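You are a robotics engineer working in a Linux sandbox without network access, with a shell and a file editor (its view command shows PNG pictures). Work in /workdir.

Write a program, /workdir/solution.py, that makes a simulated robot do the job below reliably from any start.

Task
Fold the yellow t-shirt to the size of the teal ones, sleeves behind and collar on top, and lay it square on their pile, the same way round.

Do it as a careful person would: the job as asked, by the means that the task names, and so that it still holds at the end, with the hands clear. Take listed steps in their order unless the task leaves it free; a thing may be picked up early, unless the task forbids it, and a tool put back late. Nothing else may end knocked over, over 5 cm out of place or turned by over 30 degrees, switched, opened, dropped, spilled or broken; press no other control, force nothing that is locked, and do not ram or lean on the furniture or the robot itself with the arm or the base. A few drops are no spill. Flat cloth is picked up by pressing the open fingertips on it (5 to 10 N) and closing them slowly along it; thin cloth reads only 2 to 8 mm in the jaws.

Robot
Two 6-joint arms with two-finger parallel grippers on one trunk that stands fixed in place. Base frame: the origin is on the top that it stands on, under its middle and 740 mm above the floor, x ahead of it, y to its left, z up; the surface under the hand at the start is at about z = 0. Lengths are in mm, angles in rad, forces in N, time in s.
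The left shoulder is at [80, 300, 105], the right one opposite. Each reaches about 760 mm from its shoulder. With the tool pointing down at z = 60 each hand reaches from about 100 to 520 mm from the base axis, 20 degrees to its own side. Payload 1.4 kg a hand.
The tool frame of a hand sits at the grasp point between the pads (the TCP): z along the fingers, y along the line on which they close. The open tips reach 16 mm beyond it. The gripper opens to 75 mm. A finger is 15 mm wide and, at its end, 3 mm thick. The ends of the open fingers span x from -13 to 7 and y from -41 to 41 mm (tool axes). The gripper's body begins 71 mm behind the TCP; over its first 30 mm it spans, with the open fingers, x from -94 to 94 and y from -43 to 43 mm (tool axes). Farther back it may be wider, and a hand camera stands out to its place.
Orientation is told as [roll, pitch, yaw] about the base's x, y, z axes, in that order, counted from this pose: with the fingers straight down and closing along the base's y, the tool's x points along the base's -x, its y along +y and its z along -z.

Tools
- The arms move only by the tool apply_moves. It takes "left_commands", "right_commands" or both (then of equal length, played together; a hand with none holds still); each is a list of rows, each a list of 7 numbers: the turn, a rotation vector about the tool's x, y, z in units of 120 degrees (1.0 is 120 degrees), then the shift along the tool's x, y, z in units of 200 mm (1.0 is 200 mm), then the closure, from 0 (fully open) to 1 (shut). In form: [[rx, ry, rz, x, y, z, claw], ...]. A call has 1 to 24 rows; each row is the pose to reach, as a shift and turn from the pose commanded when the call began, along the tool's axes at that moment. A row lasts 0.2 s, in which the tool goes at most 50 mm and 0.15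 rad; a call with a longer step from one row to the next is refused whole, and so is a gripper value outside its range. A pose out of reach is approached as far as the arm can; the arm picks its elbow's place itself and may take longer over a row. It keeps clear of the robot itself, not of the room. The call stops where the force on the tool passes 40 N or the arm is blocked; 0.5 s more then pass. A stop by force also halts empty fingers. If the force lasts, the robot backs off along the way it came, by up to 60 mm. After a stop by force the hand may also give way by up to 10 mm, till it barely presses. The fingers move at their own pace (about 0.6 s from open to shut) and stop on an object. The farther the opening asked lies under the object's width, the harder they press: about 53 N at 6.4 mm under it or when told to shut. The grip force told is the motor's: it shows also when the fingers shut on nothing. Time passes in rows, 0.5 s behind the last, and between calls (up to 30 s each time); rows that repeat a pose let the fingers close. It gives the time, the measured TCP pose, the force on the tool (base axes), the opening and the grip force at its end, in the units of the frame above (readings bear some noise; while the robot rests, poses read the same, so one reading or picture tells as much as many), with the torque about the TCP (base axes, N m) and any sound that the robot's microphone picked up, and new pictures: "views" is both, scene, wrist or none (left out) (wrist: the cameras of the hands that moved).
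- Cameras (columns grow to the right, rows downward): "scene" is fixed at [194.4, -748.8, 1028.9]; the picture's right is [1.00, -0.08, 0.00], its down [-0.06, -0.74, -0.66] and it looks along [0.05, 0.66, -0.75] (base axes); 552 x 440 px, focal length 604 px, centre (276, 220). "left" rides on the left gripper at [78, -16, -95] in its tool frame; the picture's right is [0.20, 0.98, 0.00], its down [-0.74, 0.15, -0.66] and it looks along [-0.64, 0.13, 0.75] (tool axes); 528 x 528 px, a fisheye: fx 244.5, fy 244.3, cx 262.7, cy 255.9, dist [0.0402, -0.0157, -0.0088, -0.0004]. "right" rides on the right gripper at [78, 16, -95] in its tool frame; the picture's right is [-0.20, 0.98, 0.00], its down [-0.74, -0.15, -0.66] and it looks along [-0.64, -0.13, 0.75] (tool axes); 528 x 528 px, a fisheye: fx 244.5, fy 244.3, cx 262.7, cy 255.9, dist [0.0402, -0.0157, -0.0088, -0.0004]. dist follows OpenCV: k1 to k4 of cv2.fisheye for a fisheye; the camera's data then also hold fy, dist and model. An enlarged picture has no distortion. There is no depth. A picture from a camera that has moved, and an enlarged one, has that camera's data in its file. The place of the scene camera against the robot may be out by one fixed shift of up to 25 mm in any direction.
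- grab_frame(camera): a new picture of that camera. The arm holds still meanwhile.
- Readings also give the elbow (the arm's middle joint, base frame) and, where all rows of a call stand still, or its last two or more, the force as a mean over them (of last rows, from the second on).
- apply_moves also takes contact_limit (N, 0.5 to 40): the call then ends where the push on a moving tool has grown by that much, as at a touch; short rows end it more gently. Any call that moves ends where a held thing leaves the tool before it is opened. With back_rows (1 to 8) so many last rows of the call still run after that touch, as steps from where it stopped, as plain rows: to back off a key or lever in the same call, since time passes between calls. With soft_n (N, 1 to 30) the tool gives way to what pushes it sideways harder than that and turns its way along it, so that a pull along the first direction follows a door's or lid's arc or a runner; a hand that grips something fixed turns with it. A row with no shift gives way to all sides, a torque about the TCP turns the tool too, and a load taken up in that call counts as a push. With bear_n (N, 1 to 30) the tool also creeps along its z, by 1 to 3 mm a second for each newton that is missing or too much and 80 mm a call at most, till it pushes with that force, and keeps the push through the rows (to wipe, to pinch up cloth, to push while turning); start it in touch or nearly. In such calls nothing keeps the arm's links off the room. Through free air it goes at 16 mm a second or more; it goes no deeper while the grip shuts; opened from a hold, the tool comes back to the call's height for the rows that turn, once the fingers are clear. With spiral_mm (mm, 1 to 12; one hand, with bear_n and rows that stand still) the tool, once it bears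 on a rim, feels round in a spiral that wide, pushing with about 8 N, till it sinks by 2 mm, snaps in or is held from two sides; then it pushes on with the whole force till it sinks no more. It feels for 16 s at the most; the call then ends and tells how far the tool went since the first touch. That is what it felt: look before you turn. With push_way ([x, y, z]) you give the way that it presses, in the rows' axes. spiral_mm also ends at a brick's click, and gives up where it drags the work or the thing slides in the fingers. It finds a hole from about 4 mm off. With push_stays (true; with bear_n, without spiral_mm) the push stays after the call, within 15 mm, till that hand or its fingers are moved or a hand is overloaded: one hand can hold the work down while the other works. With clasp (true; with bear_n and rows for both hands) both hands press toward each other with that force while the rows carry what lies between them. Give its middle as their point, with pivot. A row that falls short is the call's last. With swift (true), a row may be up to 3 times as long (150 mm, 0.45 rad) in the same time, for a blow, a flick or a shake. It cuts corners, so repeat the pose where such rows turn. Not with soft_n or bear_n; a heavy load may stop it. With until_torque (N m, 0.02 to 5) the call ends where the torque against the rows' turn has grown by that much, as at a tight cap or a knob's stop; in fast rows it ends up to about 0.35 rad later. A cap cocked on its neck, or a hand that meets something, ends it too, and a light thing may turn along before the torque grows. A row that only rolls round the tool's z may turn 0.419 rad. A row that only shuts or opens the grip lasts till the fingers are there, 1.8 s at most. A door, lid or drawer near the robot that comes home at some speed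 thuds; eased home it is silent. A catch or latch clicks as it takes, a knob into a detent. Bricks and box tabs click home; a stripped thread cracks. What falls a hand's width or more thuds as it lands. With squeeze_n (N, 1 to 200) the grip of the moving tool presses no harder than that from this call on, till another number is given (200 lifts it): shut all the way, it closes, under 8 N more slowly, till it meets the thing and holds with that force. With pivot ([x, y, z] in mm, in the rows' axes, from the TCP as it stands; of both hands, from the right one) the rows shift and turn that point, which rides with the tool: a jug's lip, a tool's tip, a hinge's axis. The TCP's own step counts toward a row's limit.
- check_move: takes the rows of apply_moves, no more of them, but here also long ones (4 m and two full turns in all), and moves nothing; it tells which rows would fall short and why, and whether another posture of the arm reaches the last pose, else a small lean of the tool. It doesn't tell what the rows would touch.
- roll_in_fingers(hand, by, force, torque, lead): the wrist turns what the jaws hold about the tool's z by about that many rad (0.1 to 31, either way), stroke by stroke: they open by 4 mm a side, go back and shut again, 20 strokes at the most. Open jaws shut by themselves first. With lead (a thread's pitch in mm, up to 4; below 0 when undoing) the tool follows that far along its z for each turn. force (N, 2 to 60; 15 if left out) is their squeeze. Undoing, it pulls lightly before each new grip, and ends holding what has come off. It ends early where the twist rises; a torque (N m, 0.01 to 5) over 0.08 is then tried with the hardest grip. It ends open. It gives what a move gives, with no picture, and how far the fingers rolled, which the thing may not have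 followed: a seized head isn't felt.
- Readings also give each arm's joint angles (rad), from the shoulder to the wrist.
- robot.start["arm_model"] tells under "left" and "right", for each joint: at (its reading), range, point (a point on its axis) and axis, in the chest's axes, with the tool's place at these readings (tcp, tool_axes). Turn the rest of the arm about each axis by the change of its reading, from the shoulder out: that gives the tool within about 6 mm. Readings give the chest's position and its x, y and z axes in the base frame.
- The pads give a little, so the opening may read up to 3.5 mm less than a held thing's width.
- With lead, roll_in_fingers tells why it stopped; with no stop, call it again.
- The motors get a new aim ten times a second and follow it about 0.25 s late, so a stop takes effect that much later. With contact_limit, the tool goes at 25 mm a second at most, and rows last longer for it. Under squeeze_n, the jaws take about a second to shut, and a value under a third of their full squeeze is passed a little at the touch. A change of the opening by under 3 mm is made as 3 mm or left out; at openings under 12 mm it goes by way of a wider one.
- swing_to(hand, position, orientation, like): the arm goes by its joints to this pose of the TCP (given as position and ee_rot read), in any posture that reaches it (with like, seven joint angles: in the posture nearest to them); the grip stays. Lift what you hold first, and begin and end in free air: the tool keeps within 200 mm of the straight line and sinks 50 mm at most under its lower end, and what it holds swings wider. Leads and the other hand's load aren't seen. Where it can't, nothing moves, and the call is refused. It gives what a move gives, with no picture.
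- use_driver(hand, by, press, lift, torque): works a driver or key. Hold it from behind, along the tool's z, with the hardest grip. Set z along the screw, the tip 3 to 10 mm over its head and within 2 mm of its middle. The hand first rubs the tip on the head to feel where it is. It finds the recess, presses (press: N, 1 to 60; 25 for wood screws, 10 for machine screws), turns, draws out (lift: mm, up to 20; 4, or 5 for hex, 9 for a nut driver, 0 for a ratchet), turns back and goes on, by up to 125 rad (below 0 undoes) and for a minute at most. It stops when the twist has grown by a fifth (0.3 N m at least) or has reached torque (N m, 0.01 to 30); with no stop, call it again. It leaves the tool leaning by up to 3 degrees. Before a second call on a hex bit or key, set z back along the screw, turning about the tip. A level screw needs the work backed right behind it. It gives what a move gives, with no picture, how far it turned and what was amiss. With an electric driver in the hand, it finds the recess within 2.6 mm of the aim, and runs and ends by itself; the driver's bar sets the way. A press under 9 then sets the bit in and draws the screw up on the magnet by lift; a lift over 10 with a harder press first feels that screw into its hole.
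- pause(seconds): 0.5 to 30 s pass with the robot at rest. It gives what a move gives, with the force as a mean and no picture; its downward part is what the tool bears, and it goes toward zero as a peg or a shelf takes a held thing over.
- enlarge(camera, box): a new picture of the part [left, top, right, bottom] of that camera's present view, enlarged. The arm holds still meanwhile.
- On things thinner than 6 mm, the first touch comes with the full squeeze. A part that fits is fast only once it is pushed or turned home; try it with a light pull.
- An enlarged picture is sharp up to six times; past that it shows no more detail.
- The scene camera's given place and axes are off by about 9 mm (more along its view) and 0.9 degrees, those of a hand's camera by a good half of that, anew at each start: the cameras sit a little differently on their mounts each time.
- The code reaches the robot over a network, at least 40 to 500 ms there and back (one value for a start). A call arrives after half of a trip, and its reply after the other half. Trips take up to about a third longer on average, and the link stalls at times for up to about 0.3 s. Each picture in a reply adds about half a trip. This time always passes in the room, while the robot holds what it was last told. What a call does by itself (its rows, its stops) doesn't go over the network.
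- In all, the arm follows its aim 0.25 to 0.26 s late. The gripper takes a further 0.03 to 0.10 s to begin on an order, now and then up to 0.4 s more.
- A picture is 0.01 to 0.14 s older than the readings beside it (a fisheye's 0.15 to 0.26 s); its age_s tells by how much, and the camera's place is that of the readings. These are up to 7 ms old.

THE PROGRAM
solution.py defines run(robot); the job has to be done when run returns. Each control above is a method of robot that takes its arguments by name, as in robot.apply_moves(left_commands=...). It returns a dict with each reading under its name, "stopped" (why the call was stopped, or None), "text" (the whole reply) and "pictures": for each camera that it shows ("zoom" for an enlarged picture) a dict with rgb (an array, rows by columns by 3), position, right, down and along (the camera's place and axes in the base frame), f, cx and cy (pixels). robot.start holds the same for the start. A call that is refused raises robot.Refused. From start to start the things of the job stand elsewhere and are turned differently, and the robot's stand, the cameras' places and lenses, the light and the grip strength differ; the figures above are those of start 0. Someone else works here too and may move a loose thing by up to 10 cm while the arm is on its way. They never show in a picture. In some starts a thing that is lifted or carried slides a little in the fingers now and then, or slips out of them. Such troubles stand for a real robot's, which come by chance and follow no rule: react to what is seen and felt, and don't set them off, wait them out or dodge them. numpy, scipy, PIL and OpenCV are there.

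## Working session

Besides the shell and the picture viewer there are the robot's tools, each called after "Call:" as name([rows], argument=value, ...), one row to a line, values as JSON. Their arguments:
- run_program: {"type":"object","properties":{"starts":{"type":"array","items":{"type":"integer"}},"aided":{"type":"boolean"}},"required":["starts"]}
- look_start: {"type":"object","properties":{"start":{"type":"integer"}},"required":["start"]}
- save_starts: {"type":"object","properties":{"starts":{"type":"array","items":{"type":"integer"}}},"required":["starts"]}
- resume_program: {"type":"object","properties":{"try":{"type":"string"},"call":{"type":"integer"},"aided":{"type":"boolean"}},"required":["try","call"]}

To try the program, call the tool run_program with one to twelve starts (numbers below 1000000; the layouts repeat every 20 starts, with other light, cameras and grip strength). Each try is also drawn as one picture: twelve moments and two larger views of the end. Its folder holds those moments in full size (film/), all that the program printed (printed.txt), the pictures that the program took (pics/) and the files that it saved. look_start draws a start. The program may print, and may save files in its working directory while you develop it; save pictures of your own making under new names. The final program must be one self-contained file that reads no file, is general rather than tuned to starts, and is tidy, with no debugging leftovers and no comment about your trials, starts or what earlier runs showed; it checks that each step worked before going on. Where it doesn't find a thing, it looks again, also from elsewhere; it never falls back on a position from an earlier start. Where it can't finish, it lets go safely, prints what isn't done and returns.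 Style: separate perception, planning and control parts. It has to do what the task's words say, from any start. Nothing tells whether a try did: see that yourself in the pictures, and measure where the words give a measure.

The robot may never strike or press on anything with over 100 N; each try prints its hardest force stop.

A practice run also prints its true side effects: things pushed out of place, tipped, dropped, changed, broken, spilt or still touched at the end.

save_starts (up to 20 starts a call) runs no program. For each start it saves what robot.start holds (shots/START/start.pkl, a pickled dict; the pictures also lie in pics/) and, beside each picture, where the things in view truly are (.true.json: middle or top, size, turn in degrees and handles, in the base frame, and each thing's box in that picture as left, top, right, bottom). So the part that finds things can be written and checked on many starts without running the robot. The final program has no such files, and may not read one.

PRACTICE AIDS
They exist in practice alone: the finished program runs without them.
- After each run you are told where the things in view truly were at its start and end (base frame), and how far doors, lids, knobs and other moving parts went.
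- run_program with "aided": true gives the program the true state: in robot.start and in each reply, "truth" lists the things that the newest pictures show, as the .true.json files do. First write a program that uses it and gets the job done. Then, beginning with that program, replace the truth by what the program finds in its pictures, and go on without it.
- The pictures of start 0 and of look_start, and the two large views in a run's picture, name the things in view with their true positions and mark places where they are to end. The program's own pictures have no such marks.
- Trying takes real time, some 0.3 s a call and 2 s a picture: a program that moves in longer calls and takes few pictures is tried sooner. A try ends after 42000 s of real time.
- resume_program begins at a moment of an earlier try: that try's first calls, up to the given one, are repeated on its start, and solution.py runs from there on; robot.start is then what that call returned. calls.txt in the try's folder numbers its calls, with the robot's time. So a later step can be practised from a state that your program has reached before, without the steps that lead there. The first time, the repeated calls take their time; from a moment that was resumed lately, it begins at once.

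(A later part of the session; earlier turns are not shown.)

```bash
cd /workdir; cat src/f_plan.py src/g_control.py src/h_skills.py
```

```text
# --------------------------------------------------------------------------------------
# Planning: the steps of the fold, as stations of the bar between the hands
# --------------------------------------------------------------------------------------

TOUCH, SKIM = 2.0, 7.0  # heights of the fingertips when pinching and when letting go
STROKE = 35.0
INSET = 12.0


def lifted(grip):
    return [grip, replace(grip, z=30.0, pace=0.5)]


def put_down(last, onward, stroke=STROKE, widen=0.0):
    """The last station and the end of the stroke that follows the release."""
    return [replace(last, rest=1), replace(last, middle=last.middle + stroke * onward, span=last.span + 2 * widen, pace=0.3)]


def spread_stations(points, span, edge):
    """Hangs the shirt by two corners, then draws it over the table's front edge."""
    grip = Bar.between(points, TOUCH)
    return lifted(grip) + [
        Bar(grip.middle + (40, 0), 200, grip.heading + 0.2, max(grip.span, 280), 1.0),
        Bar((420, 170), 360, 1.5, 380, 1.0), Bar((470, 170), 360, 1.5, span, 1.0, 2),
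        Bar((edge + 20, 170), 330, 1.5, span, 1.0), Bar((edge + 20, 170), 210, 1.5, span, 1.0),
        Bar((400, 180), 100, 1.5, span, 0.7), Bar((240, 195), 35, 1.47, span, 0.7),
        *put_down(Bar(np.array([175.0, 200.0]), 12, 1.45, span - 15, 0.7), direction(math.pi), 1.0)]


def hem_grip(hem, left_first):
    """Pinch points at the hem's corners; left_first gives the left hand the corner to the left of the axis."""
    side = (hem.width / 2 - INSET) * (1 if left_first else -1)
    grip = Bar.between({LEFT: hem.at(INSET, side), RIGHT: hem.at(INSET, -side)}, TOUCH)
    return replace(grip, heading=1.5 + wrap(grip.heading - 1.5))


def flatten_stations(grip, edge, end=(166.0, 240.0), slant=1.24, tilt=0.0):
    """Hangs the shirt by its hem and draws it over the table's front edge till it lies flat, collar away."""
    span = grip.span + 6
    return lifted(grip) + [
        Bar((np.array([400, 140]) + grip.middle) / 2, 230, (grip.heading + 1.5) / 2, span, 1.0),
        Bar((440, 140), 470, 1.5, span, 1.0), Bar((edge + 35, 140), 440, 1.5, span, 1.0, 2),
        Bar((edge + 35, 140), 250, 1.5, span, 1.0), Bar((400, 165), 130, 1.38, span, 0.8),
        Bar((260, 210), 50, slant, span, 0.7, tilt=tilt),
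        *put_down(Bar(np.array(end), SKIM, slant, span - 6, 0.6, tilt=tilt), direction(slant + math.pi / 2), 20.0)]


def turn_stations(grip):
    """Lays the hem down a quarter turn round, where the hands can take each other's corner."""
    span, high = grip.span, np.array([385.0, 225.0])
    return lifted(grip) + [
        Bar((high + grip.middle) / 2, 230, grip.heading - 0.2, span, 1.0), Bar(high, 450, 0.8, span, 1.0, 2),
        Bar(high - 10, 290, 0.55, span, 1.0), Bar((350, 120), 120, 0.2, span, 0.8),
        *put_down(Bar(np.array([332.0, 25.0]), SKIM, -0.15, span, 0.7), direction(-0.15 - math.pi / 2), 20.0)]


def half_fold_stations(shirt, fold, inset, edge, slant=1.24, tilt=0.0):
    """Lifts the shirt at the fold, so that the hem's half falls behind, and draws both halves flat, collar up."""
    side = shirt.width / 2 - inset
    grip = Bar.between({LEFT: shirt.at(fold, side), RIGHT: shirt.at(fold, -side)}, TOUCH)
    span = grip.span + 4
    return lifted(grip) + [
        replace(grip, middle=grip.middle + (50, 0), z=200, span=span, pace=0.8),
        Bar((edge + 25, 150), 250, 1.45, span, 0.8, 2), Bar((edge + 25, 150), 130, 1.45, span, 0.7),
        Bar((400, 180), 60, 1.33, span, 0.7), Bar((300, 205), 30, slant, span, 0.6, tilt=tilt),
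        *put_down(Bar(np.array([230.0, 225.0]), SKIM + 2, slant, grip.span, 0.6, tilt=tilt),
                  direction(slant + math.pi / 2), 30.0)]


def stack_stations(half, pile, width, ends, beyond, bite, rise, overshoot, drag=50.0, tilt=0.0, pace=0.5, stroke=STROKE, widen=0.0):
    """Hangs the halved shirt from one side's fold line, so that this side falls behind it.

    Then lays the other side on the pile going one way, and the middle over it coming back.
    ends: where the hands hold that line; beyond: the breadth of the cloth from it to the far sleeve's tip."""
    grip = Bar.between({LEFT: half.at(ends[0], -width / 2), RIGHT: half.at(ends[1], -width / 2)}, TOUCH + 2)
    grip.heading %= 2 * math.pi
    span, square = grip.span + 4, wrap(heading(-pile.axis))
    along = (pile.length - half.length) / 2 + np.mean(ends)
    hang, upright, far = beyond - bite + 20, width - bite + rise, width / 2 + overshoot
    start = far - (hang - upright) - drag

    def over(leftward, height, *more, **named):
        return Bar(pile.at(along, leftward), pile.top + height, square, span, *more, **named)

    return lifted(grip) + [
        replace(grip, middle=grip.middle + (30, 20), z=170, heading=grip.heading - 0.2, span=span, pace=0.8),
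        Bar((330, 110), hang + 10, 1.9, span, 1.0, 1), Bar((330, 40), hang + pile.top, 0.8, span, 1.0),
        over(start, hang, 0.8, 3), over(far, upright, pace, 1), over(overshoot / 2, upright / 2 + 5, pace, tilt=tilt / 2),
        *put_down(over(bite - width / 2, SKIM + 8, pace, tilt=tilt), -across(pile.axis), stroke, widen)]


# --------------------------------------------------------------------------------------
# Control
# --------------------------------------------------------------------------------------

class Arms:
    """Plays joint paths on the two arms. Paths are queued as rows and sent together."""

    ROW_STEP, ROW_TURN, ROWS_PER_CALL = 47.0, 0.14, 24

    def __init__(self, robot):
        self.robot, self.reply = robot, robot.start
        chest = np.array(robot.start["chest position"])
        self.kinematics = {hand: Kinematics(robot.start["arm_model"][hand], chest) for hand in HANDS}
        self.sent = {hand: self.readings(hand) for hand in HANDS}
        self.rows = {hand: [np.r_[self.sent[hand], FULL_OPENING]] for hand in HANDS}  # readings to reach, opening
        self.swift = False
        self.in_step = False  # whether self.sent is exactly what the robot was last told

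    def readings(self, hand):
        return np.array(self.reply[hand + "_joint angles"])[JOINTS]

    def tip(self, hand):
        """Where the fingertips are."""
        arm = self.kinematics[hand]
        return arm.tip(arm.true_angles(self.readings(hand)))

    def width(self, hand):
        return self.reply[hand + "_gripper_width"]

    def aims(self):
        """The joint angles at the end of what is queued."""
        return {hand: arm.true_angles(self.rows[hand][-1][:6]) for hand, arm in self.kinematics.items()}

    def queue(self, paths, pace=1.0, opening=None, least=1):
        """Adds rows along dense joint paths of equal length; pace 1 is the fastest plain move."""
        paths = {hand: np.array([self.rows[hand][-1][:6], *map(self.kinematics[hand].readings_for, path)])
                 for hand, path in paths.items()}
        effort = 1e-6
        for hand, path in paths.items():
            places, axes = map(np.array, zip(*map(self.kinematics[hand].nominal.forward, path)))
            turns = Rotation.from_matrix(axes[:-1].transpose(0, 2, 1) @ axes[1:]).magnitude()
            steps = np.linalg.norm(np.diff(places, axis=0), axis=1)
            effort = np.maximum(effort, np.maximum(steps / (self.ROW_STEP * pace),
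                                                   turns / (self.ROW_TURN * max(pace, 1))))
        effort = np.r_[0, np.cumsum(effort)]
        share = np.linspace(0, 1, max(math.ceil(effort[-1]), least) + 1)[1:]
        for hand in HANDS:
            last = self.rows[hand][-1]
            rows = np.tile(last, (len(share), 1))
            if hand in paths:
                rows[:, :6] = np.array([np.interp(share * effort[-1], effort, joint) for joint in paths[hand].T]).T
                if opening is not None:
                    rows[:, 6] += share * (opening - last[6])
            self.rows[hand] += list(rows)
        self.swift |= pace > 1

    def wait(self, rows):
        for hand in HANDS:
            self.rows[hand] += self.rows[hand][-1:] * rows

    def travel(self, goals, pace=2.4, opening=None, least=1):
        """Goes to postures along straight lines in joint space."""
        aims = self.aims()
        self.queue({hand: np.linspace(aims[hand], q, 17)[1:] for hand, q in goals.items()}, pace, opening, least)

    def shift(self, shifts, pace=0.5, opening=None, least=1):
        """Shifts the fingertips a short way; the tools lean outward where reach demands it."""
        paths = {}
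        for hand, q in self.aims().items():
            if hand in shifts:
                arm = self.kinematics[hand]
                yaw, lean = yaw_and_lean(arm.forward(q)[1])
                points = arm.tip(q) + np.linspace(0, 1, 9)[:, None] * shifts[hand]
                azimuth = arm.azimuth(points)
                roll = wrap(yaw - azimuth[0])
                yaws = azimuth + np.clip(roll + azimuth[0] - azimuth, min(roll, -ROLL_LIMIT), max(roll, ROLL_LIMIT))
                paths[hand] = sweep(arm, points, yaws, np.tile(lean, (9, 1)))[0][1:]
        self.queue(paths, pace, opening, least)

    def send(self, **options):
        """Plays what is queued and returns why that was cut short, or None."""
        queued, self.rows = self.rows, {hand: rows[-1:] for hand, rows in self.rows.items()}
        swift, self.swift = self.swift, False
        count = len(queued[LEFT]) - 1
        parts = np.array_split(np.arange(1, count + 1), math.ceil(count / self.ROWS_PER_CALL))
        for part in parts:
            commands = {hand + "_commands": [self._command(hand, queued[hand][k]) for k in part] for hand in HANDS}
            self.reply = self.robot.apply_moves(swift=swift, **commands, **(options if part is parts[-1] else {}))
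            self.sent = {hand: queued[hand][part[-1]][:6] for hand in HANDS}
            short = "a hand fell short of its aim" if "out of reach" in self.reply["text"] else None
            if self.reply["stopped"] or short:
                self.in_step = False
                for hand in HANDS:
                    self.sent[hand] = self.readings(hand)
                    self.rows[hand] = [np.r_[self.sent[hand], self.width(hand) if self.width(hand) > 15 else 0.0]]
                return self.reply["stopped"] or short
        return None

    def _command(self, hand, row):
        (place, axes), (goal, goal_axes) = map(self.kinematics[hand].nominal.forward, (self.sent[hand], row[:6]))
        turn = Rotation.from_matrix(axes.T @ goal_axes).as_rotvec() / math.radians(120)
        closure = float(np.clip(1 - row[6] / FULL_OPENING, 0, 1))
        return [*turn.tolist(), *(axes.T @ (goal - place) / 200).tolist(), closure]

    def fall_in_step(self):
        """Repeats the present aim as an absolute command, so that later relative ones start from a known pose."""
        for hand in HANDS:
            place, axes = self.kinematics[hand].nominal.forward(self.sent[hand])
            self.reply = self.robot.swing_to(hand=hand, position=place.tolist(), orientation=to_rpy(axes).tolist())
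        self.in_step = True


PARK = np.array([-0.6, -0.3, 1.3, 1.4, 1.57, 0.0])
OWN_SIDE_VIEWS = np.array([[-0.2, -0.25, 1.95, 1.32, 1.11, 0.83], [-0.08, -0.08, 0.71, 1.44, 1.12, 1.94]])
CROSS_VIEWS = np.array([[1.17, -0.26, 2.11, 1.24, 2.22, -1.47], [1.0, 0.19, 1.5, 0.54, 1.16, -0.72],
                        [0.98, 0.17, 1.37, 1.31, 1.28, 1.48], [0.87, 0.21, 0.65, 1.2, 1.46, 1.93]])
OVERVIEW = {LEFT: np.array([-0.25, -0.08, 0.71, 1.44, 1.12, 1.94]), RIGHT: CROSS_VIEWS[-1]}
PILE_VIEW = {LEFT: OVERVIEW[LEFT], RIGHT: OWN_SIDE_VIEWS[-1]}


class Skills:
    """Looking, pinching, carrying and letting go."""

    PINCH_FORCE = 8.0

    def __init__(self, robot):
        self.arms = Arms(robot)
        self.kinematics = self.arms.kinematics
        self.calibration = Calibration(self.kinematics)

    def raw_view(self, hand):
        return View(self.arms.reply, hand, self.kinematics[hand])

    def calibrate(self):
        """Takes the calibration's pictures and returns the share of them that agree with its solution."""
        arms = self.arms
        for hand in HANDS:
            self.calibration.add_fingertips(self.raw_view(hand))
        postures = [{hand: view for hand in HANDS} for view in OWN_SIDE_VIEWS]
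        for hand, other in (HANDS, HANDS[::-1]):
            postures += [{hand: view, other: PARK} for view in CROSS_VIEWS]
        wide, others = [], []
        for posture in postures:
            arms.travel({hand: self.kinematics[hand].true_angles(q) for hand, q in posture.items()}, opening=0.0)
            arms.wait(3)
            arms.send(views="wrist")
            for hand, q in posture.items():
                if q is not PARK:
                    (wide if q[2] < 1.0 else others).append(self.raw_view(hand))
        arms.fall_in_step()
        return self.calibration.solve(wide, others)

    def go(self, goals, opening):
        for posture in free_way(self.kinematics, self.arms.aims(), goals, PARK):
            self.arms.travel(posture, opening=opening)

    def views(self):
        return {hand: self.calibration.view(self.arms.reply, hand) for hand in HANDS}

    def look(self, posture=OVERVIEW, views="wrist"):
        self.go({hand: self.kinematics[hand].true_angles(q) for hand, q in posture.items()}, 0.0)
        self.arms.wait(3)
        self.arms.send(views=views)
        return self.views()

    def hover(self, course, opening, views="wrist"):
        high = {}
        for hand, arm in self.kinematics.items():
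            yaw, lean = yaw_and_lean(arm.forward(course.hover[hand])[1])
            points = arm.tip(course.hover[hand]) + np.linspace(0, 90, 6)[:, None] * UP
            high[hand] = sweep(arm, points, np.full(6, yaw), np.tile(lean, (6, 1)))[0][-1]
        self.go(high, opening)
        self.arms.travel(course.hover, pace=1.2)
        self.arms.wait(2)
        return self.arms.send(views=views)

    def pinch(self, course, force=PINCH_FORCE, rows=4, **options):
        """Presses the open fingertips on the cloth and closes them along it."""
        arms = self.arms
        touch = {hand: path[0] for hand, path in course.paths.items()}
        give = {hand: self.kinematics[hand].give(q, -force * UP) for hand, q in touch.items()}
        arms.travel(touch, pace=0.5)
        arms.travel({hand: touch[hand] + give[hand] for hand in HANDS}, pace=0.4)
        arms.wait(2)
        arms.travel({hand: touch[hand] + 0.8 * give[hand] for hand in HANDS}, pace=1, opening=0.0, least=rows)
        arms.wait(2)
        stopped = arms.send(**options)
        if not stopped:
            arms.travel(touch, pace=1)
        return stopped

    def follow(self, course, first, last):
        """Queues the legs to these stations."""
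        for k in range(first, last + 1):
            self.arms.queue(course.leg(k), course.stations[k].pace)
            self.arms.wait(course.stations[k].rest)

    def release(self, course, opening=28.0):
        """Lets go, and strokes the pinched pleats flat along the course's last leg."""
        arms, last = self.arms, len(course.stations) - 1
        arms.travel(arms.aims(), pace=1, opening=opening)
        arms.wait(1)
        self.follow(course, last, last)
        arms.shift({hand: 30 * UP for hand in HANDS}, pace=0.4)
        arms.shift({hand: 90 * UP for hand in HANDS}, pace=1)
```

```bash
cd /workdir; cat dev/e6.py dev/logbot.py dev/fake.py dev/f6.py dev/build.py dev/rv.py
```

```text
ALONG = (1.57, 1.32, 1.82, 1.07, 2.07)
VARIANTS = {  # modes, opening, force, rows, insets | rise, overshoot, drag, tilt, stroke, widen | half: inset, tilt
    0: ("AA", 60, 8, 8, (18, 20), (20, 15, 50, 0, 10, 30), (6, 0)),
    2: ("AA", 50, 8, 5, (14, 16), (20, 15, 30, 0.3, 15, 25), (6, 0.3)),
    5: ("AA", 75, 10, 10, (25, 27), (25, 20, 70, 0, 5, 40), (10, 0)),
    6: ("XX", 60, 10, 10, (12, 16), (20, 15, 50, 0.3, 45, 0), (3, 0.3)),
    7: ("XX", 75, 14, 12, (10, 12), (20, 15, 50, 0.5, 50, 0), (10, 0.5)),
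    8: ("XX", 50, 5, 8, (8, 12), (25, 20, 30, 0, 40, 0), (3, 0)),
    9: ("XA", 60, 8, 8, (10, 20), (20, 15, 50, 0.3, 30, 20), (6, 0.5)),
    10: ("AA", 44, 6, 6, (12, 14), (15, 10, 50, 0.5, 20, 20), (14, 0.3)),
    11: ("XA", 60, 12, 8, (6, 24), (20, 20, 70, 0, 30, 25), (6, 0)),
    1: ("AA", 60, 12, 8, (20, 22), (20, 15, 50, 0.3, 0, 30), (6, 0.3)),
    3: ("XX", 60, 8, 3, (8, 10), (20, 15, 50, 0.3, 45, 0), (6, 0)),
    4: ("AA", 60, 5, 4, (18, 20), (28, 22, 50, 0, 10, 30), (6, 0.3))}


def experiment(bot, n):
    modes, last_opening, last_force, last_rows, insets, (rise, overshoot, drag, tilt, stroke, widen), (inset, half_tilt) = VARIANTS[n]
    S = Skills(bot); A = S.arms; K = S.kinematics
    def state(label):
        aims = A.aims()
        bot.note("   #", label, *[f"{h[0]} tip {A.tip(h).round(1)} err {(A.tip(h) - K[h].tip(aims[h])).round(1)} w {A.width(h)}" for h in HANDS])
    def send(label, **k):
        why = A.send(**k); state(label)
        if why: bot.note("   # STOPPED", why); A.fall_in_step()
    def step(label, stations, shots, swerves=EITHER_WAY, opening=36.0, force=8.0, rows=4, rake=0.0, **more):
        course = Course(K, stations, pile, swerves, rake)
        bot.note("   # step", label, f"cost {course.cost:.1f} gap {course.gap:.0f}", *[f"{h[0]} {stations[0].end(h).round()} swerve {wrap(2 * (yaw_and_lean(K[h].forward(course.paths[h][0])[1])[0] - stations[0].heading)) / 2:.2f} lean {yaw_and_lean(K[h].forward(course.paths[h][0])[1])[1]}" for h in HANDS])
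        S.hover(course, opening, **more); state("hover")
        S.pinch(course, force, rows, **more); state("pinched")
        first = 1
        for last in (*shots, len(stations) - 2):
            S.follow(course, first, last); send(f"{label} station {last}", **(dict(views="both") if shots else {})); first = last + 1
        S.release(course)
    def observe(**k):
        views = list(S.look(views="both").values())
        top = TopView(views, **k); bot.note("   # overview", bot.n, "area", round(top.shirt().area), "print", len(top.printed()))
        return top
    def hem_of(outline, near):
        hems = hems_of(outline); bot.note("   # hems", hems)
        return min(hems or hems_of(outline, 260, 360), key=lambda hem: np.linalg.norm(hem.foot - near))
    bot.note("   # agree", S.calibrate(), S.calibration.table_edge)
    pickle.dump((S.calibration.errors, S.calibration.table_edge), open("calibration.pkl", "wb"))
    edge = S.calibration.table_edge[0]
    pile = pile_of(TopView([S.look(PILE_VIEW)[RIGHT]], z=48.0).pile(), 51.0); bot.note("   # pile", pile)
    corners = observe(strict=True).shirt().corners()
    a, b = max(itertools.combinations(corners, 2), key=lambda p: np.linalg.norm(p[0][0] - p[1][0]))
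    a, b = sorted((a, b), key=lambda c: -c[0][1])
    step("spread", spread_stations({LEFT: a[0] + 16 * a[1], RIGHT: b[0] + 16 * b[1]}, 465, edge), ())
    top = observe(); hem = hem_of(top.shirt(), (450, 170)); swapped = False
    if n in (1, 3, 4):
        step("turn", turn_stations(hem_grip(hem, False)), (3,), TOWARD_CORNERS)
        hem = hem_of(observe().shirt(), (333, 20)); swapped = True
    step("flatten", flatten_stations(hem_grip(hem, swapped), edge, tilt=0.4 if n in (5, 7, 9, 11) else 0.0), (), TOWARD_CORNERS, rows=6)
    outline = observe().shirt(); shirt = oblong_of(outline, direction(-0.33)); bot.note("   #", shirt)
    step("half", half_fold_stations(shirt, 207, inset, edge, tilt=half_tilt), (3,))
    outline = observe(z=3.0).shirt(); half = half_of(outline, direction(-0.33)); bot.note("   #", half)
    width = 181.0
    top_at = 100 + outline.exit(half.at(100, -width / 2), half.axis); bot.note("   # top at", top_at)
    bite = 0.0 if modes == "AA" else last_opening / 2 - 12 if modes == "XX" else 8.0
    swerves = {hand: ALONG if mode == "A" else EITHER_WAY for hand, mode in zip(HANDS, modes)}
    stations = stack_stations(half, pile, width, (insets[0], top_at - insets[1]), 312, bite, rise, overshoot, drag, tilt, 0.5, stroke, widen)
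    step("stack", stations, (1, 3, 5, 6, 7), swerves, last_opening, last_force, last_rows, 0.08, views="wrist")
    S.look(PILE_VIEW, "both"); bot.note("   # final", bot.n)
    S.look(OVERVIEW, "wrist")
    bot.pause(seconds=1.0)

import os, re, time, pickle, traceback
np.set_printoptions(precision=2, suppress=True, linewidth=200)


class Logged:
    """Development wrapper: logs every call and keeps the replies."""
    def __init__(self, robot):
        self.robot, self.start, self.Refused = robot, robot.start, robot.Refused
        self.file = open("log.txt", "w"); self.n = 0; self.t0 = time.time(); self.truth = None
        self.keep(robot.start)
    def note(self, *a):
        print(*a, file=self.file, flush=True)
    def keep(self, r):
        if r.get("truth"):
            t = r["truth"]; t = t["things"] if isinstance(t, dict) else t
            self.truth = {**(self.truth or {})}
            for th in t:
                key = th["name"] if "teal" not in th["name"] else "teal%d" % (th["centre"][2] > 30)
                self.truth[key] = th
                if key.startswith("yellow"): self.note("      shirt", {k: v for k, v in th.items() if k not in ("name", "box", "corners")})
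        if r.get("pictures"):
            pickle.dump(dict(r), open("r%03d.pkl" % self.n, "wb"))
    def __getattr__(self, name):
        def call(**k):
            t = time.time(); r = getattr(self.robot, name)(**k); self.n += 1
            rows = len(k.get("left_commands") or k.get("right_commands") or [])
            s = f"{self.n} {name} rows {rows} t={r.get('time')} real {time.time()-t:.0f}/{time.time()-self.t0:.0f} "
            if "left_position" in r:
                for h in HANDS: s += f"| {h[0]} {r[h+'_position']} F{r[h+'_contact_force']} w{r[h+'_gripper_width']} g{r[h+'_grip_force']} "
            extra = [l for l in r["text"].split("\n") if not l.startswith(("left_", "right_", "chest", "time", "left joints", "right joints", "truth"))]
            self.note(s, "STOP " + r["stopped"] if r.get("stopped") else "", " | ".join(extra)[:300])
            self.keep(r)
            return r
        return call


def start_number():
    return int(re.search(r"start(\d+)", os.getcwd()).group(1))


def run(robot):
    bot = Logged(robot)
    try:
        experiment(bot, start_number())
    except Exception:
        bot.note(traceback.format_exc()); print(traceback.format_exc()[-400:])
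    print("sim", bot.n, "calls, real", round(time.time() - bot.t0))

# dry run: checks row limits, reach and the paths' clearance without the simulator
import sys,pickle,os,math,json,numpy as np
sys.path.insert(0,'/workdir'); import solution as S
from scipy.spatial.transform import Rotation as Rot
class Fake:
    class Refused(Exception): pass
    def __init__(s,n):
        s.start=pickle.load(open(f'/workdir/shots/{n}/start.pkl','rb'))
        s.r=dict(s.start); s.t=0; s.n=n
        s.P={h:(np.array(s.r[h+'_position']),S.from_rpy(s.r[h+'_ee_rot'])) for h in S.HANDS}
        s.K={h:S.Kinematics(s.start['arm_model'][h],np.array([0,0,105.])) for h in s.P}; s.claw={h:0 for h in s.P}
        s.T={h:S.Kinematics(s.start['arm_model'][h],np.array([0,0,105.])) for h in s.P}
        for k in s.T.values(): k.amend(S.Calibration.USUAL[:11])
    def rep(s):
        for h,(p,R) in s.P.items():
            s.r[h+'_position']=p.round(1).tolist(); s.r[h+'_ee_rot']=S.to_rpy(R).round(3).tolist()
            s.r[h+'_joint angles']=np.insert(s.K[h].inverse(p,R),2,0).tolist(); s.r[h+'_gripper_width']=max(3,75*(1-s.claw[h]))
        s.r['time']=round(s.t,1); s.r['text']=s.text; s.r['stopped']=None; s.r['truth']=None; s.r['pictures']={}; s.text=''
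        return dict(s.r)
    text=''
    def swing_to(s,hand,position,orientation,**k):
        s.P[hand]=(np.array(position),S.from_rpy(orientation)); s.t+=1; return s.rep()
    def apply_moves(s,left_commands=None,right_commands=None,swift=False,**k):
        C={'left':left_commands,'right':right_commands}; n=len(left_commands or right_commands); P0=dict(s.P); assert n<=24
        dm=1e9; zm=1e9; st=0; zb=1e9; pole=1e9; pile=1e9; json.dumps(C)
        for i in range(n):
            B={}
            for h,c in C.items():
                r=np.array(c[i]); p=P0[h][0]+P0[h][1]@r[3:6]*200; R=P0[h][1]@Rot.from_rotvec(r[:3]*2*math.pi/3).as_matrix()
                f=3 if swift else 1
                assert np.linalg.norm(p-s.P[h][0])<=50*f and Rot.from_matrix(R.T@s.P[h][1]).magnitude()<=.15*f,(h,i,np.linalg.norm(p-s.P[h][0]),Rot.from_matrix(R.T@s.P[h][1]).magnitude())
                s.P[h]=(p,R); s.claw[h]=r[6]
                q=s.K[h].inverse(p,R); lim=s.K[h].limits; st=max(st,(lim[:,0]-q).max(),(q-lim[:,1]).max())
                q=s.T[h].true_angles(q); zm=min(zm,s.T[h].tip(q)[2]); B[h]=b=S.hull(s.T[h],q); pole=min(pole,S.gap_to_trunk(s.T[h],b))
                on=(b[:,1]<-60)&(b[:,1]>-310)&(b[:,0]>170)&(b[:,0]<470); pile=min([pile,*(b[on,2]-S.BALL_RADII[on]-51)])
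            dm=min(dm,S.gap_between(*B.values()))
        s.text=f'@@ gap {dm:.0f} pole {pole:.0f} tipz {zm:.0f} pile {min(pile,999):.0f} limit {st:.2f}'
        s.t+=0.2*n+0.8; return s.rep()
    def __getattr__(s,n): return lambda **k: s.rep()
if __name__=='__main__':
    n=int(sys.argv[1]); os.makedirs(f'/tmp/fake_start{n}',exist_ok=True); os.chdir(f'/tmp/fake_start{n}')
    exec(open('/workdir/dev/'+sys.argv[2]).read())
    F=Fake(n); S.run(F)
    import re
    for l in open('log.txt'):
        print(re.sub(r'real \S+ |F\[.*?\] w\S+ g\S+|apply_moves','',l.rstrip())[:200])
S.Calibration.add_fingertips=lambda *a:None
def solve(s,*a): s.table_edge=np.array([510.,0]); return 1
S.Calibration.solve=solve
S.Skills.raw_view=lambda *a:None
S.Skills.views=lambda s:{h:None for h in S.HANDS}
A=np.array
def poly(foot,ax,pts):
    o=S.Oblong(A(foot,float),S.direction(ax),0,0); P=A([o.at(a,b) for a,b in pts]); P=np.vstack([np.linspace(a,b,int(np.linalg.norm(b-a)/1.5),endpoint=False) for a,b in zip(P,np.roll(P,-1,0))]); return S.Outline(P)
half=[(0,161),(275,161),(250,200),(300,225),(382,137),(425,54),(413,20)]
shirt=half+[(a,-b) for a,b in half[::-1]]
rect=lambda l,w:[(0,w/2),(l-15,w/2),(l,54),(l-12,20),(l-12,-20),(l,-54),(l-15,-w/2),(0,-w/2)]
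seq=[poly((170,152),.54,[(0,0),(60,50),(160,50),(232,0),(160,-60),(60,-60)]),poly((450,170),math.pi-.2,shirt)]
if n in (1,3,4): seq.append(poly((333,15),math.pi/2,shirt))
seq+=[poly((138,250),-.33,shirt),poly((215,230),-.33,[(0,161),(68,161),(43,200),(93,225),(175,161),(207,161),(207,70),(218,54),(206,20),(206,-20),(218,-54),(207,-70),(207,-161),(175,-161),(93,-225),(43,-200),(68,-161),(0,-161)])]
class TV:
    def __init__(s,v,z=0,strict=False):
        if z<40: s.o=seq.pop(0)
    shirt=lambda s:s.o
    printed=lambda s:[]
    pile=lambda s:poly((420,-180),math.pi+.1,rect(214,173))
S.TopView=TV
"""python3 build.py out files... : concatenates source parts"""
import sys,os
out=sys.argv[1]; os.chdir('/workdir')
open(out,'w').write(''.join(open(f if os.path.exists(f) else 'src/'+f).read() for f in sys.argv[2:]))
"""helpers to load a run's views"""
import pickle,glob,sys,os
exec(''.join(open('/workdir/src/'+f).read() for f in('a_geom.py','b_calib.py','c_percept.py','e_motion.py','f_plan.py')))
from PIL import Image, ImageDraw
np.set_printoptions(precision=2,suppress=True,linewidth=220)
def load(run):
    d='/workdir/runs/'+run
    R={int(f[-7:-4]):pickle.load(open(f,'rb')) for f in sorted(glob.glob(d+'/r???.pkl'))}
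    st=R[0]; K={h:Kinematics(st['arm_model'][h],np.array(st['chest position'])) for h in HANDS}
    C=Calibration(K)
    for f in ('/cal2.pkl','/calibration.pkl'):
        if os.path.exists(d+f):
            e,edge=pickle.load(open(d+f,'rb'))
            if len(e[LEFT])==17: C._adopt(e); C.table_edge=edge; break
    return R,K,C
def ortho(v,x0=20,x1=560,y0=-130,y1=500,res=1.5,z=0):
    X,Y=np.meshgrid(np.arange(x1,x0,-res),np.arange(y1,y0,-res),indexing='ij')
    uv=v.project(np.dstack([X,Y,0*X+z])).astype(np.float32)
    return cv2.remap(v.rgb,uv[...,0],uv[...,1],cv2.INTER_CUBIC)
def overviews(R):
    return [k for k,r in R.items() if 'left_joint angles' in r and 'left' in r['pictures'] and 'right' in r['pictures'] and r['right_position'][2]>440 and r['left_position'][2]>490 and abs(r['left_joint angles'][0]+.25)<.1 and r['right_joint angles'][0]>.7]
def sheet(ims,cols,out='/tmp/v.png',labels=None):
    h=max(i.shape[0] for i in ims); w=max(i.shape[1] for i in ims)
    M=np.zeros((h*((len(ims)+cols-1)//cols),w*cols,3),np.uint8)
    for k,i in enumerate(ims):
        i=np.ascontiguousarray(i)
        if labels: cv2.putText(i,str(labels[k]),(4,14),cv2.FONT_HERSHEY_SIMPLEX,0.45,(255,0,255),1)
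        M[k//cols*h:k//cols*h+i.shape[0],k%cols*w:k%cols*w+i.shape[1]]=i
    Image.fromarray(M).save(out)
def show(T,box=(20,560,-130,500),zoom=1,lines=(),dots=()):
    im=np.clip(T.colour*190,0,255).astype(np.uint8); im=np.ascontiguousarray(cv2.resize(im,None,fx=zoom,fy=zoom,interpolation=cv2.INTER_CUBIC))
    px=lambda p:(((np.asarray(p)[...,:2]-T.CORNER)/T.CELL+.5)*zoom-.5)[...,::-1]
    for l in lines: cv2.polylines(im,[(px(l)*16).round().astype(np.int32)],True,(255,0,0),1,cv2.LINE_AA,4)
    for d in dots: cv2.circle(im,tuple(px(d).round().astype(int).tolist()),3,(0,0,255),-1)
    a,b=px([box[0],box[2]]).astype(int),px([box[1],box[3]]).astype(int)
    return im[max(a[1],0):b[1],max(a[0],0):b[0]][::-1,::-1]
```

```bash
cd /workdir; cat dev/t_st.py dev/t_fin.py dev/t_half.py dev/t_piles.py; grep -v "shirt {" runs/009_start3/log.txt | cut -c1-260
```

```text
# sheet of overviews: python3 t_st.py run stage starts...
from rv import *
import re
def stages(run):
    out={};cur='heap'
    for l in open(f'/workdir/runs/{run}/log.txt'):
        m=re.match(r'\s+# step (\w+)',l)
        if m: cur=m.group(1)
        m=re.match(r'\s+# overview (\d+)',l)
        if m: out[cur]=int(m.group(1))
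    return out
if __name__=='__main__':
    run,stage=sys.argv[1:3]; ims=[];L=[]
    for n in sys.argv[3:]:
        r=f'{run}_start{n}'; R,K,C=load(r); st=stages(r)
        for s in stage.split(','):
            if s in st:
                k=st[s]; ims.append(ortho(C.view(R[k],RIGHT),x0=80,x1=560,y0=-90,y1=500,res=1.5)); L.append(f'{n} {s} {k}')
    sheet(ims,4,labels=L)
# final views: python3 t_fin.py run starts...
from rv import *
import re
ims=[];L=[]
for n in sys.argv[2:]:
    r=f'{sys.argv[1]}_start{n}'; R,K,C=load(r); t=open(f'/workdir/runs/{r}/log.txt').read(); m=re.search(r'# final (\d+)',t)
    if not m: continue
    k=int(m.group(1)); im=ortho(C.view(R[k],RIGHT),x0=130,x1=520,y0=-380,y1=10,res=1.0,z=60).copy()
    p=re.findall(r'# pile Oblong\(foot=array\(\[(.*?)\]\), axis=array\(\[(.*?)\]\), length=np.float64\((.*?)\), width=np.float64\((.*?)\)',t)[-1]
    o=Oblong(np.array(eval(p[0])),np.array(eval(p[1])),float(p[2]),float(p[3]))
    P=np.array([o.at(a,b*o.width/2) for a,b in((0,1),(0,-1),(o.length,-1),(o.length,1))]); cv2.polylines(im,[np.c_[10-P[:,1],520-P[:,0]].round().astype(np.int32)],True,(255,0,0),1)
    ims.append(im); L.append(f'{n} {k}')
sheet(ims,4,labels=L)
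from t_st import *
for n in sys.argv[2:]:
    r=f'{sys.argv[1]}_start{n}'; R,K,C=load(r); st=stages(r); t=open(f'/workdir/runs/{r}/log.txt').read()
    m=re.search(r'step half.*? l \[(.*?)\].*? r \[(.*?)\]',t); P={h:np.array(list(map(float,g.split()))) for h,g in zip(HANDS,m.groups())}
    ax=-across(unit(P[LEFT]-P[RIGHT])); mid=(P[LEFT]+P[RIGHT])/2
    T=TopView([C.view(R[st['flatten']],h) for h in HANDS],z=2); p=T.printed()-mid; o=T.shirt()
    a=p@ax; b=p@across(ax); q=o.points-mid
    ev=np.linalg.svd(p-p.mean(0))[2][0]
    s=f'{n} flat: print along {np.percentile(a,[1,50,99])} mean {a.mean():.1f} side {np.percentile(b,[1,99]).mean():.1f} top {(q@ax).max():.0f} hem {[round(-o.exit(mid+k*across(ax),-ax)) for k in (140,70,0,-70,-140)]}'
    T=TopView([C.view(R[st['half']],h) for h in HANDS],z=5); o=T.shirt(); hf=half_of(o,direction(-.33)); p=T.printed()-hf.foot; a=p@hf.axis; b=p@across(hf.axis)
    q=o.points-hf.foot; lat=q@across(hf.axis); al=q@hf.axis
    s+=f' | half: print {np.percentile(a,[1,50,99])} side {np.percentile(b,[1,99]).mean():.1f} w {hf.width:.0f} tips {al[abs(lat-54)<10].max():.0f} {al[abs(lat+54)<10].max():.0f}'
    print(s)
from rv import *
import json,time
A=np.array
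def piles():
    out=[]
    for n in range(20):
        ths={}
        for f in glob.glob(f'/workdir/shots/{n}/**/*.true.json',recursive=True):
            t=json.load(open(f)); t=t['things'] if isinstance(t,dict) else t
            for th in t:
                if 'teal' in th['name'] and th['centre'][2]>30: ths=th
        yaw=[v for k,v in ths.items() if 'yaw' in k or 'turn' in k][0]; ax=direction(math.radians(yaw+90))
        out.append(Oblong(A(ths['centre'][:2])-107*ax,ax,214,173,51))
    return out
def report(name,K,st,pile,sw):
    c=Course.__new__(Course)
    try: c.__init__(K,st,pile,sw)
    except OutOfReach: print(name,'FAIL',round(c.cost,1)); return
    H={h:A([hull(K[h],q) for q in c.paths[h]]) for h in HANDS}
    g=[gap_between(a,b) for a,b in zip(*H.values())]; at=lambda i:round(float(np.interp(i,c.marks,np.arange(len(c.marks)))),1)
    s=f'{name} cost {c.cost:.1f} gap {min(g):.0f}@{at(np.argmin(g))}'
    for h in HANDS:
        yl=[yaw_and_lean(K[h].forward(q)[1]) for q in c.paths[h]]; tr=[gap_to_trunk(K[h],b) for b in H[h]]
        s+=f' | {h[0]} sw {wrap(2*(yl[0][0]-st[0].heading))/2:.1f}>{wrap(2*(yl[-1][0]-st[-1].heading))/2:.1f} lean {np.linalg.norm(yl[0][1]):.1f} max {max(np.linalg.norm(l) for _,l in yl):.1f} trunk {min(tr):.0f}@{at(np.argmin(tr))} pile {gap_to_pile(pile,H[h]):.0f}'
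    print(s); return c
if __name__=='__main__':
    hf=Oblong(A([219.,228]),direction(-.32),216,322)
    for n,p in enumerate(piles()):
        R,K,C=load(f'009_start{n%12}')
        report(f'{n} {p.at(107).round()} {math.degrees(heading(p.axis))%360-90:.0f}',K,stack_stations(hf,p,181,(8,205),312,18,15,5,50,.3),p,{LEFT:(0,.3,-.3),RIGHT:(0,-.2)})
1 apply_moves rows 7 t=2.2 real 9/9 | l [279.0, 240.6, 177.1] F[1.9, 0.3, 1.7] w0.0 g41.0 | r [276.7, -239.0, 176.1] F[1.1, -0.1, 0.6] w0.0 g44.5   
2 apply_moves rows 7 t=4.9 real 10/19 | l [349.8, 217.9, 517.6] F[-0.3, -0.3, -2.8] w0.0 g41.2 | r [353.0, -217.0, 518.9] F[-0.2, -0.1, -1.0] w0.0 g43.7   
3 apply_moves rows 17 t=9.6 real 17/35 | l [265.3, 160.7, 170.4] F[0.4, -0.3, 0.1] w0.0 g41.2 | r [262.7, -436.1, 331.8] F[1.3, 0.2, 1.2] w0.0 g44.0   
4 apply_moves rows 8 t=12.4 real 11/46 | l [288.7, -129.9, 222.6] F[-1.7, 1.6, -1.2] w0.0 g41.6 | r [262.7, -436.2, 331.9] F[0.1, 1.0, 0.2] w0.0 g44.1   
5 apply_moves rows 11 t=15.8 real 11/57 | l [190.7, -55.1, 217.8] F[-0.2, -1.4, -0.3] w0.0 g41.5 | r [262.1, -437.9, 332.0] F[0.2, 2.1, -1.8] w0.0 g43.7   
6 apply_moves rows 6 t=18.3 real 10/67 | l [296.0, -72.0, 469.7] F[0.3, -0.1, -1.5] w0.0 g41.4 | r [262.3, -437.7, 332.0] F[-0.6, 0.8, -1.6] w0.0 g43.9   
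7 apply_moves rows 13 t=22.1 real 14/80 | l [263.6, 440.0, 334.6] F[2.5, -0.1, 2.4] w0.0 g40.4 | r [264.9, -162.0, 168.9] F[0.8, 0.5, 0.9] w0.0 g43.7   
8 apply_moves rows 8 t=25.0 real 9/89 | l [262.9, 439.7, 332.6] F[0.6, -0.5, 0.3] w0.0 g41.5 | r [290.6, 129.8, 222.5] F[-1.6, -2.1, -0.9] w0.0 g43.9   
9 apply_moves rows 11 t=28.4 real 9/99 | l [263.1, 439.2, 333.0] F[-1.1, 1.0, -2.7] w0.0 g41.6 | r [188.6, 55.6, 216.7] F[-0.8, 0.9, -1.0] w0.0 g43.4   
10 apply_moves rows 6 t=30.8 real 8/106 | l [262.8, 439.6, 333.1] F[0.5, -0.9, 0.0] w0.0 g41.6 | r [296.2, 70.1, 474.1] F[-0.9, -1.4, -2.9] w0.0 g43.7   
11 swing_to rows 0 t=32.3 real 4/110 | l [262.9, 439.4, 333.0] F[0.2, -0.9, 0.4] w0.0 g41.4 | r [296.3, 70.0, 474.1] F[-0.9, -0.4, -2.7] w0.0 g43.3   
12 swing_to rows 0 t=33.5 real 2/113 | l [262.9, 439.4, 333.1] F[-0.7, -0.8, 1.4] w0.0 g41.1 | r [295.9, 70.9, 473.2] F[0.1, 0.1, 0.8] w0.0 g43.6   
   # agree 1.0 [510.57   0.  ]
13 apply_moves rows 9 t=37.6 real 11/126 | l [358.4, 263.9, 514.5] F[-0.9, -0.7, -2.3] w0.0 g41.8 | r [351.7, -212.7, 516.0] F[0.6, 0.5, 2.7] w0.0 g44.2   
   # pile Oblong(foot=array([ 414.23, -172.15]), axis=array([-1.  , -0.04]), length=np.float64(212.48511072203522), width=np.float64(170.10957261232315), top=51.0)
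14 apply_moves rows 6 t=40.2 real 10/136 | l [359.8, 264.1, 517.1] F[-1.1, -0.5, -1.4] w0.0 g41.3 | r [291.5, 71.6, 472.2] F[-1.1, -0.9, -3.5] w0.0 g43.6   
   # overview 14 area 27476 print 0
   # step spread cost 0.3 gap 37 l [360. 262.] swerve 0.30 lean [ 0. -0.] r [179. 153.] swerve 0.00 lean [0.13 0.08]
15 apply_moves rows 10 t=44.0 real 21/158 | l [354.6, 260.2, 64.9] F[0.6, 0.3, 0.3] w36.1 g0.2 | r [181.2, 150.8, 66.8] F[-0.3, -3.1, -0.8] w35.9 g0.0   
   # hover l tip [360.8 258.9  49. ] err [ 1.  -2.7  1.9] w 36.1 r tip [178.6 152.6  48.2] err [-0.7 -0.4  1. ] w 35.9
16 apply_moves rows 12 t=47.7 real 164/322 | l [348.4, 264.2, 18.0] F[1.0, 0.5, 6.8] w3.0 g57.0 | r [180.3, 148.8, 24.7] F[1.1, 2.8, 8.2] w2.5 g57.0   
   # pinched l tip [355.2 263.1   1.3] err [-4.6  1.5 -0.7] w 3.0 r tip [179.  150.2   5.5] err [-0.3 -2.8  3.4] w 2.5
17 apply_moves rows 21 t=53.1 real 449/771 | l [508.1, 391.6, 343.7] F[-9.2, -2.4, -11.3] w3.0 g57.2 | r [478.9, -70.0, 347.9] F[-6.2, -2.9, -6.8] w2.3 g57.2   
18 apply_moves rows 20 t=58.0 real 188/959 | l [198.6, 414.0, 29.4] F[2.9, 1.3, 0.1] w3.0 g57.1 | r [152.7, -27.9, 32.5] F[1.9, 1.6, 0.2] w2.3 g57.0   
   # spread station 9 l tip [204.9 421.3  13.6] err [ 2.7 -2.1  1.6] w 3.0 r tip [149.1 -22.3  11.1] err [ 1.1  0.8 -0.9] w 2.3
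19 apply_moves rows 18 t=62.5 real 65/1024 | l [361.6, 266.7, 518.1] F[1.2, 1.3, 1.5] w0.0 g43.5 | r [295.2, 70.7, 467.3] F[-1.5, -0.3, -1.5] w0.0 g43.5   
   # overview 19 area 105880 print 178
   # hems [Oblong(foot=array([470.68, 175.71]), axis=array([-1.  ,  0.06]), length=0.0, width=np.float64(301.1238273550314), top=0.0)]
   # step turn cost 1.7 gap 38 l [467. 315.] swerve 0.00 lean [-0.03 -0.45] r [450.  38.] swerve -0.60 lean [0.21 0.28]
20 apply_moves rows 11 t=66.7 real 20/1044 | l [461.4, 318.1, 62.3] F[-2.1, -1.3, 0.1] w36.3 g0.1 | r [449.8, 34.1, 63.0] F[-3.9, -1.9, -0.5] w36.1 g0.1   
   # hover l tip [466.2 315.6  50.5] err [-1.   0.8  3.4] w 36.3 r tip [448.5  36.9  52.1] err [-1.8 -1.2  4.9] w 36.1
21 apply_moves rows 13 t=70.5 real 127/1172 | l [458.4, 319.0, 15.9] F[6.9, 4.1, 6.1] w2.5 g56.8 | r [448.9, 37.5, 19.8] F[-2.7, -1.0, 8.0] w2.3 g47.7   
   # pinched l tip [463.7 316.5   3.3] err [-3.5  1.7  1.2] w 2.5 r tip [447.8  41.1   9.1] err [-2.5  3.   6.9] w 2.3
22 apply_moves rows 18 t=75.0 real 261/1432 | l [474.8, 325.8, 442.3] F[-1.3, 0.1, -3.1] w2.3 g56.8 | r [293.1, 108.0, 451.7] F[0.6, -0.9, -3.3] w2.1 g46.4   
   # turn station 3 l tip [479.  323.9 446. ] err [-2.4 -0.4 -4.1] w 2.3 r tip [289.2 123.8 446.1] err [ 0.8 -1.7 -4. ] w 2.1
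23 apply_moves rows 18 t=80.0 real 237/1670 | l [469.7, 10.9, 22.8] F[10.9, -3.8, 2.0] w2.3 g56.8 | r [196.8, 45.9, 27.6] F[0.5, 1.4, 1.2] w2.1 g45.9   
   # turn station 6 l tip [468.    5.7  12.5] err [-1.   1.4  5.4] w 2.3 r tip [195.9  46.    9.8] err [1.  0.4 2.7] w 2.1
24 apply_moves rows 17 t=85.0 real 132/1802 | l [362.0, 265.0, 515.0] F[3.0, -1.5, 7.7] w0.0 g43.6 | r [294.7, 74.5, 469.0] F[-0.2, 1.0, 0.6] w0.0 g44.1   
   # overview 24 area 79955 print 120
   # hems [Oblong(foot=array([335.18,   6.24]), axis=array([0.14, 0.99]), length=0.0, width=np.float64(299.71247196200153), top=0.0)]
   # step flatten cost 1.8 gap 38 l [200.  37.] swerve 0.60 lean [0.22 0.11] r [473.  -1.] swerve -0.30 lean [ 0.18 -0.08]
25 apply_moves rows 13 t=89.5 real 9/1812 | l [202.3, 43.5, 157.4] F[-0.2, -0.6, 1.8] w35.9 g0.1 | r [283.4, -427.2, 327.1] F[-3.4, 2.5, -8.7] w36.1 g0.0   
26 apply_moves rows 13 t=93.0 real 11/1823 | l [200.6, 42.8, 67.0] F[1.5, -1.1, 1.6] w35.9 g0.0 | r [473.4, 2.4, 60.3] F[-2.7, -2.2, -0.9] w36.1 g0.0   
   # hover l tip [201.1  36.5  48. ] err [ 0.7 -0.4  0.9] w 35.9 r tip [471.9   1.9  46.8] err [-1.5  2.6 -0.4] w 36.1
27 apply_moves rows 15 t=97.3 real 182/2005 | l [199.2, 42.1, 20.4] F[-0.5, 0.7, 5.5] w3.9 g57.1 | r [474.8, 5.1, 20.8] F[-0.9, 0.3, 7.8] w2.8 g57.5   
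   # pinched l tip [200.3  35.6   1.8] err [-0.  -1.2 -0.2] w 3.9 r tip [474.4   3.8   7.4] err [0.9 4.5 5.3] w 2.8
28 apply_moves rows 24 t=103.0 real 278/2282 | l [548.0, 278.9, 431.4] F[2.7, 0.5, 5.3] w3.7 g57.3 | r [531.7, -7.4, 430.3] F[-4.8, -2.3, -5.7] w2.8 g57.2   
29 apply_moves rows 23 t=108.5 real 199/2481 | l [209.0, 372.3, 23.1] F[2.4, 0.2, 1.0] w3.7 g56.6 | r [126.0, 106.6, 30.6] F[1.3, 6.2, 1.6] w2.8 g56.7   
   # flatten station 8 l tip [214.1 370.4   6. ] err [ 3.3 -0.  -1. ] w 3.7 r tip [122.8 111.    7.7] err [1.5 1.  0.7] w 2.8
30 apply_moves rows 24 t=114.3 real 59/2540 | l [362.4, 264.5, 517.1] F[-2.2, 0.7, -3.7] w0.0 g40.5 | r [295.3, 74.5, 468.5] F[0.9, 0.6, -0.7] w0.0 g39.0   
   # overview 30 area 130011 print 225
   # Oblong(foot=array([146.97, 238.59]), axis=array([ 0.96, -0.27]), length=np.float64(416.7977925981181), width=np.float64(311.47853092032597), top=0.0)
   # step half cost 0.1 gap 68 l [387. 326.] swerve 0.00 lean [-0.  0.] r [305.  38.] swerve -0.00 lean [0. 0.]
31 apply_moves rows 12 t=118.6 real 11/2552 | l [381.0, 324.8, 64.4] F[-0.8, 0.1, 0.3] w36.3 g0.0 | r [305.8, 33.5, 65.5] F[1.3, 1.8, 0.4] w36.1 g0.0   
   # hover l tip [387.9 326.6  49.5] err [0.6 0.5 2.5] w 36.3 r tip [304.4  38.2  46.4] err [-0.9 -0.1 -0.6] w 36.1
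32 apply_moves rows 12 t=122.2 real 70/2622 | l [379.4, 325.0, 15.7] F[0.6, 1.3, 5.9] w3.5 g22.8 | r [306.1, 33.7, 22.4] F[0.6, 0.8, 7.4] w2.8 g56.9   
   # pinched l tip [387.  327.5   1. ] err [-0.3  1.4 -1.1] w 3.5 r tip [305.4  37.8   3.7] err [ 0.1 -0.4  1.6] w 2.8
33 apply_moves rows 15 t=126.1 real 134/2755 | l [549.2, 300.7, 254.4] F[0.5, -0.5, 1.4] w3.5 g22.6 | r [512.3, -5.2, 255.0] F[-2.6, -2.2, -1.7] w2.5 g57.3   
   # half station 3 l tip [552.8 301.3 249.7] err [-0.9  0.6 -0.4] w 3.5 r tip [513.5   1.7 249.7] err [-3.7  2.4 -0.5] w 2.5
34 apply_moves rows 19 t=131.3 real 175/2930 | l [273.8, 362.0, 26.0] F[3.3, -0.1, 0.0] w3.2 g21.8 | r [186.5, 78.2, 32.0] F[0.9, 1.8, 1.0] w2.5 g57.1   
   # half station 7 l tip [281.2 364.6   9.9] err [ 2.5 -2.1  0.9] w 3.2 r tip [184.   82.6  10.2] err [ 2.6 -1.2  1.1] w 2.5
35 apply_moves rows 20 t=136.7 real 105/3035 | l [361.8, 268.5, 515.0] F[0.0, 0.7, 1.3] w0.0 g43.9 | r [295.8, 72.8, 469.3] F[-0.5, -0.5, -2.2] w0.0 g43.3   
   # overview 35 area 76141 print 273
   # Oblong(foot=array([218.92, 225.34]), axis=array([ 0.96, -0.29]), length=np.float64(216.5109892536846), width=np.float64(323.56029519218254), top=0.0)
   # top at 215.58437235777762
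   # step stack cost 1.3 gap 35 l [200. 136.] swerve 0.30 lean [ 0.55 -0.02] r [389.  79.] swerve 0.00 lean [ 0.19 -0.06]
36 apply_moves rows 14 t=141.5 real 13/3049 | l [197.5, 143.0, 153.4] F[1.0, -0.9, 2.0] w59.8 g0.0 | r [284.0, -421.7, 329.3] F[2.3, -0.9, 7.5] w59.6 g0.0   
37 apply_moves rows 14 t=145.1 real 13/3062 | l [199.2, 138.4, 65.3] F[-0.9, -1.2, 1.0] w59.8 g0.1 | r [389.5, 78.4, 68.9] F[-1.6, -1.4, -0.7] w59.6 g0.1   
   # hover l tip [199.8 134.8  51.4] err [-0.2 -1.9  2.5] w 59.8 r tip [388.7  78.3  52.9] err [-0.4 -0.4  3.8] w 59.6
38 apply_moves rows 12 t=148.7 real 80/3142 | l [200.5, 130.9, 19.8] F[2.0, -5.9, 8.3] w4.8 g17.6 | r [388.9, 85.8, 25.0] F[5.8, 8.7, 9.1] w4.6 g31.7   
   # pinched l tip [201.8 127.8   6.6] err [ 1.9 -8.8  2.7] w 4.8 r tip [388.3  85.    9. ] err [-0.7  6.2  4.8] w 4.6
39 apply_moves rows 3 t=150.6 real 106/3249 | l [200.6, 138.8, 42.1] F[-0.9, -2.6, -1.1] w4.6 g16.3 | r [389.5, 79.3, 44.0] F[-4.9, -5.8, -2.1] w4.1 g56.4   
   # stack station 1 l tip [201.9 135.7  29.1] err [ 2.  -0.9 -0.8] w 4.6 r tip [386.7  80.8  28.1] err [-2.3  2.1 -2.1] w 4.1
40 apply_moves rows 12 t=154.3 real 146/3395 | l [294.9, 212.2, 330.0] F[-0.9, -2.4, -2.3] w4.4 g14.9 | r [363.1, 9.7, 329.8] F[7.2, 6.9, 10.3] w3.9 g57.0   
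   # stack station 3 l tip [299.2 200.8 326.6] err [ 1.9 -4.6  2.7] w 4.4 r tip [358.3  23.7 321.5] err [-4.2  9.1 -2.6] w 3.9
41 apply_moves rows 17 t=159.1 real 112/3507 | l [401.9, -86.9, 368.6] F[-0.5, -0.4, 2.5] w4.1 g13.3 | r [209.7, -120.9, 369.4] F[2.2, -1.7, -3.3] w3.9 g56.9   
   # stack station 5 l tip [ 394.2 -100.9  364.2] err [-12.7  -4.1  -0.9] w 4.1 r tip [ 210.5 -105.5  362.6] err [ 4.9  0.  -2.3] w 3.9
42 apply_moves rows 11 t=162.7 real 77/3584 | l [414.6, -270.2, 241.8] F[-0.7, -0.4, 2.7] w4.1 g13.4 | r [214.1, -289.2, 243.1] F[0.4, 1.7, 0.3] w3.9 g57.3   
   # stack station 6 l tip [ 404.5 -280.1  240. ] err [-10.3  -2.4   5.8] w 4.1 r tip [ 217.7 -285.8  237. ] err [4.1 0.5 3.4] w 3.9
43 apply_moves rows 6 t=165.3 real 69/3653 | l [413.2, -175.0, 150.2] F[-8.3, 5.8, -4.1] w3.9 g12.5 | r [212.2, -188.9, 163.5] F[0.2, -0.5, 0.5] w3.9 g56.9   
   # stack station 7 l tip [ 404.5 -183.5  144. ] err [-6.1 -3.7 -3.7] w 3.9 r tip [ 211.5 -186.7  149. ] err [2.7 2.1 1.5] w 3.9
44 apply_moves rows 6 t=167.9 real 79/3732 | l [409.7, -94.5, 80.2] F[-1.7, 0.1, 0.5] w3.9 g12.9 | r [205.7, -112.0, 84.6] F[0.9, -2.9, 0.4] w3.9 g57.1   
   # stack station 8 l tip [ 400.9 -102.8   71.5] err [-6.2 -2.9  5.4] w 3.9 r tip [ 207.1 -109.9   65.5] err [ 1.4 -1.5 -0.5] w 3.9
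45 apply_moves rows 14 t=172.4 real 66/3798 | l [430.8, 58.8, 253.3] F[-10.3, 2.1, -10.0] w22.1 g0.1 | r [260.0, -66.3, 254.8] F[-1.2, -0.9, -4.7] w21.9 g0.1   
46 apply_moves rows 13 t=175.8 real 7/3805 | l [363.7, 263.7, 514.9] F[-0.1, -2.0, -1.9] w0.0 g43.7 | r [353.3, -212.5, 517.7] F[-0.3, 1.4, -2.5] w0.0 g40.1   
   # final 46
47 apply_moves rows 6 t=178.6 real 6/3811 | l [361.9, 263.8, 516.4] F[-0.7, -4.4, -10.0] w0.0 g43.9 | r [297.9, 68.7, 474.6] F[-2.1, -3.1, -8.0] w0.0 g39.9   
48 pause rows 0 t=180.9 real 4/3815 | l [361.4, 263.8, 516.9] F[-0.7, -0.6, -2.2] w0.0 g44.1 | r [297.9, 68.6, 474.8] F[-0.9, -0.4, -2.0] w0.0 g40.3   
```

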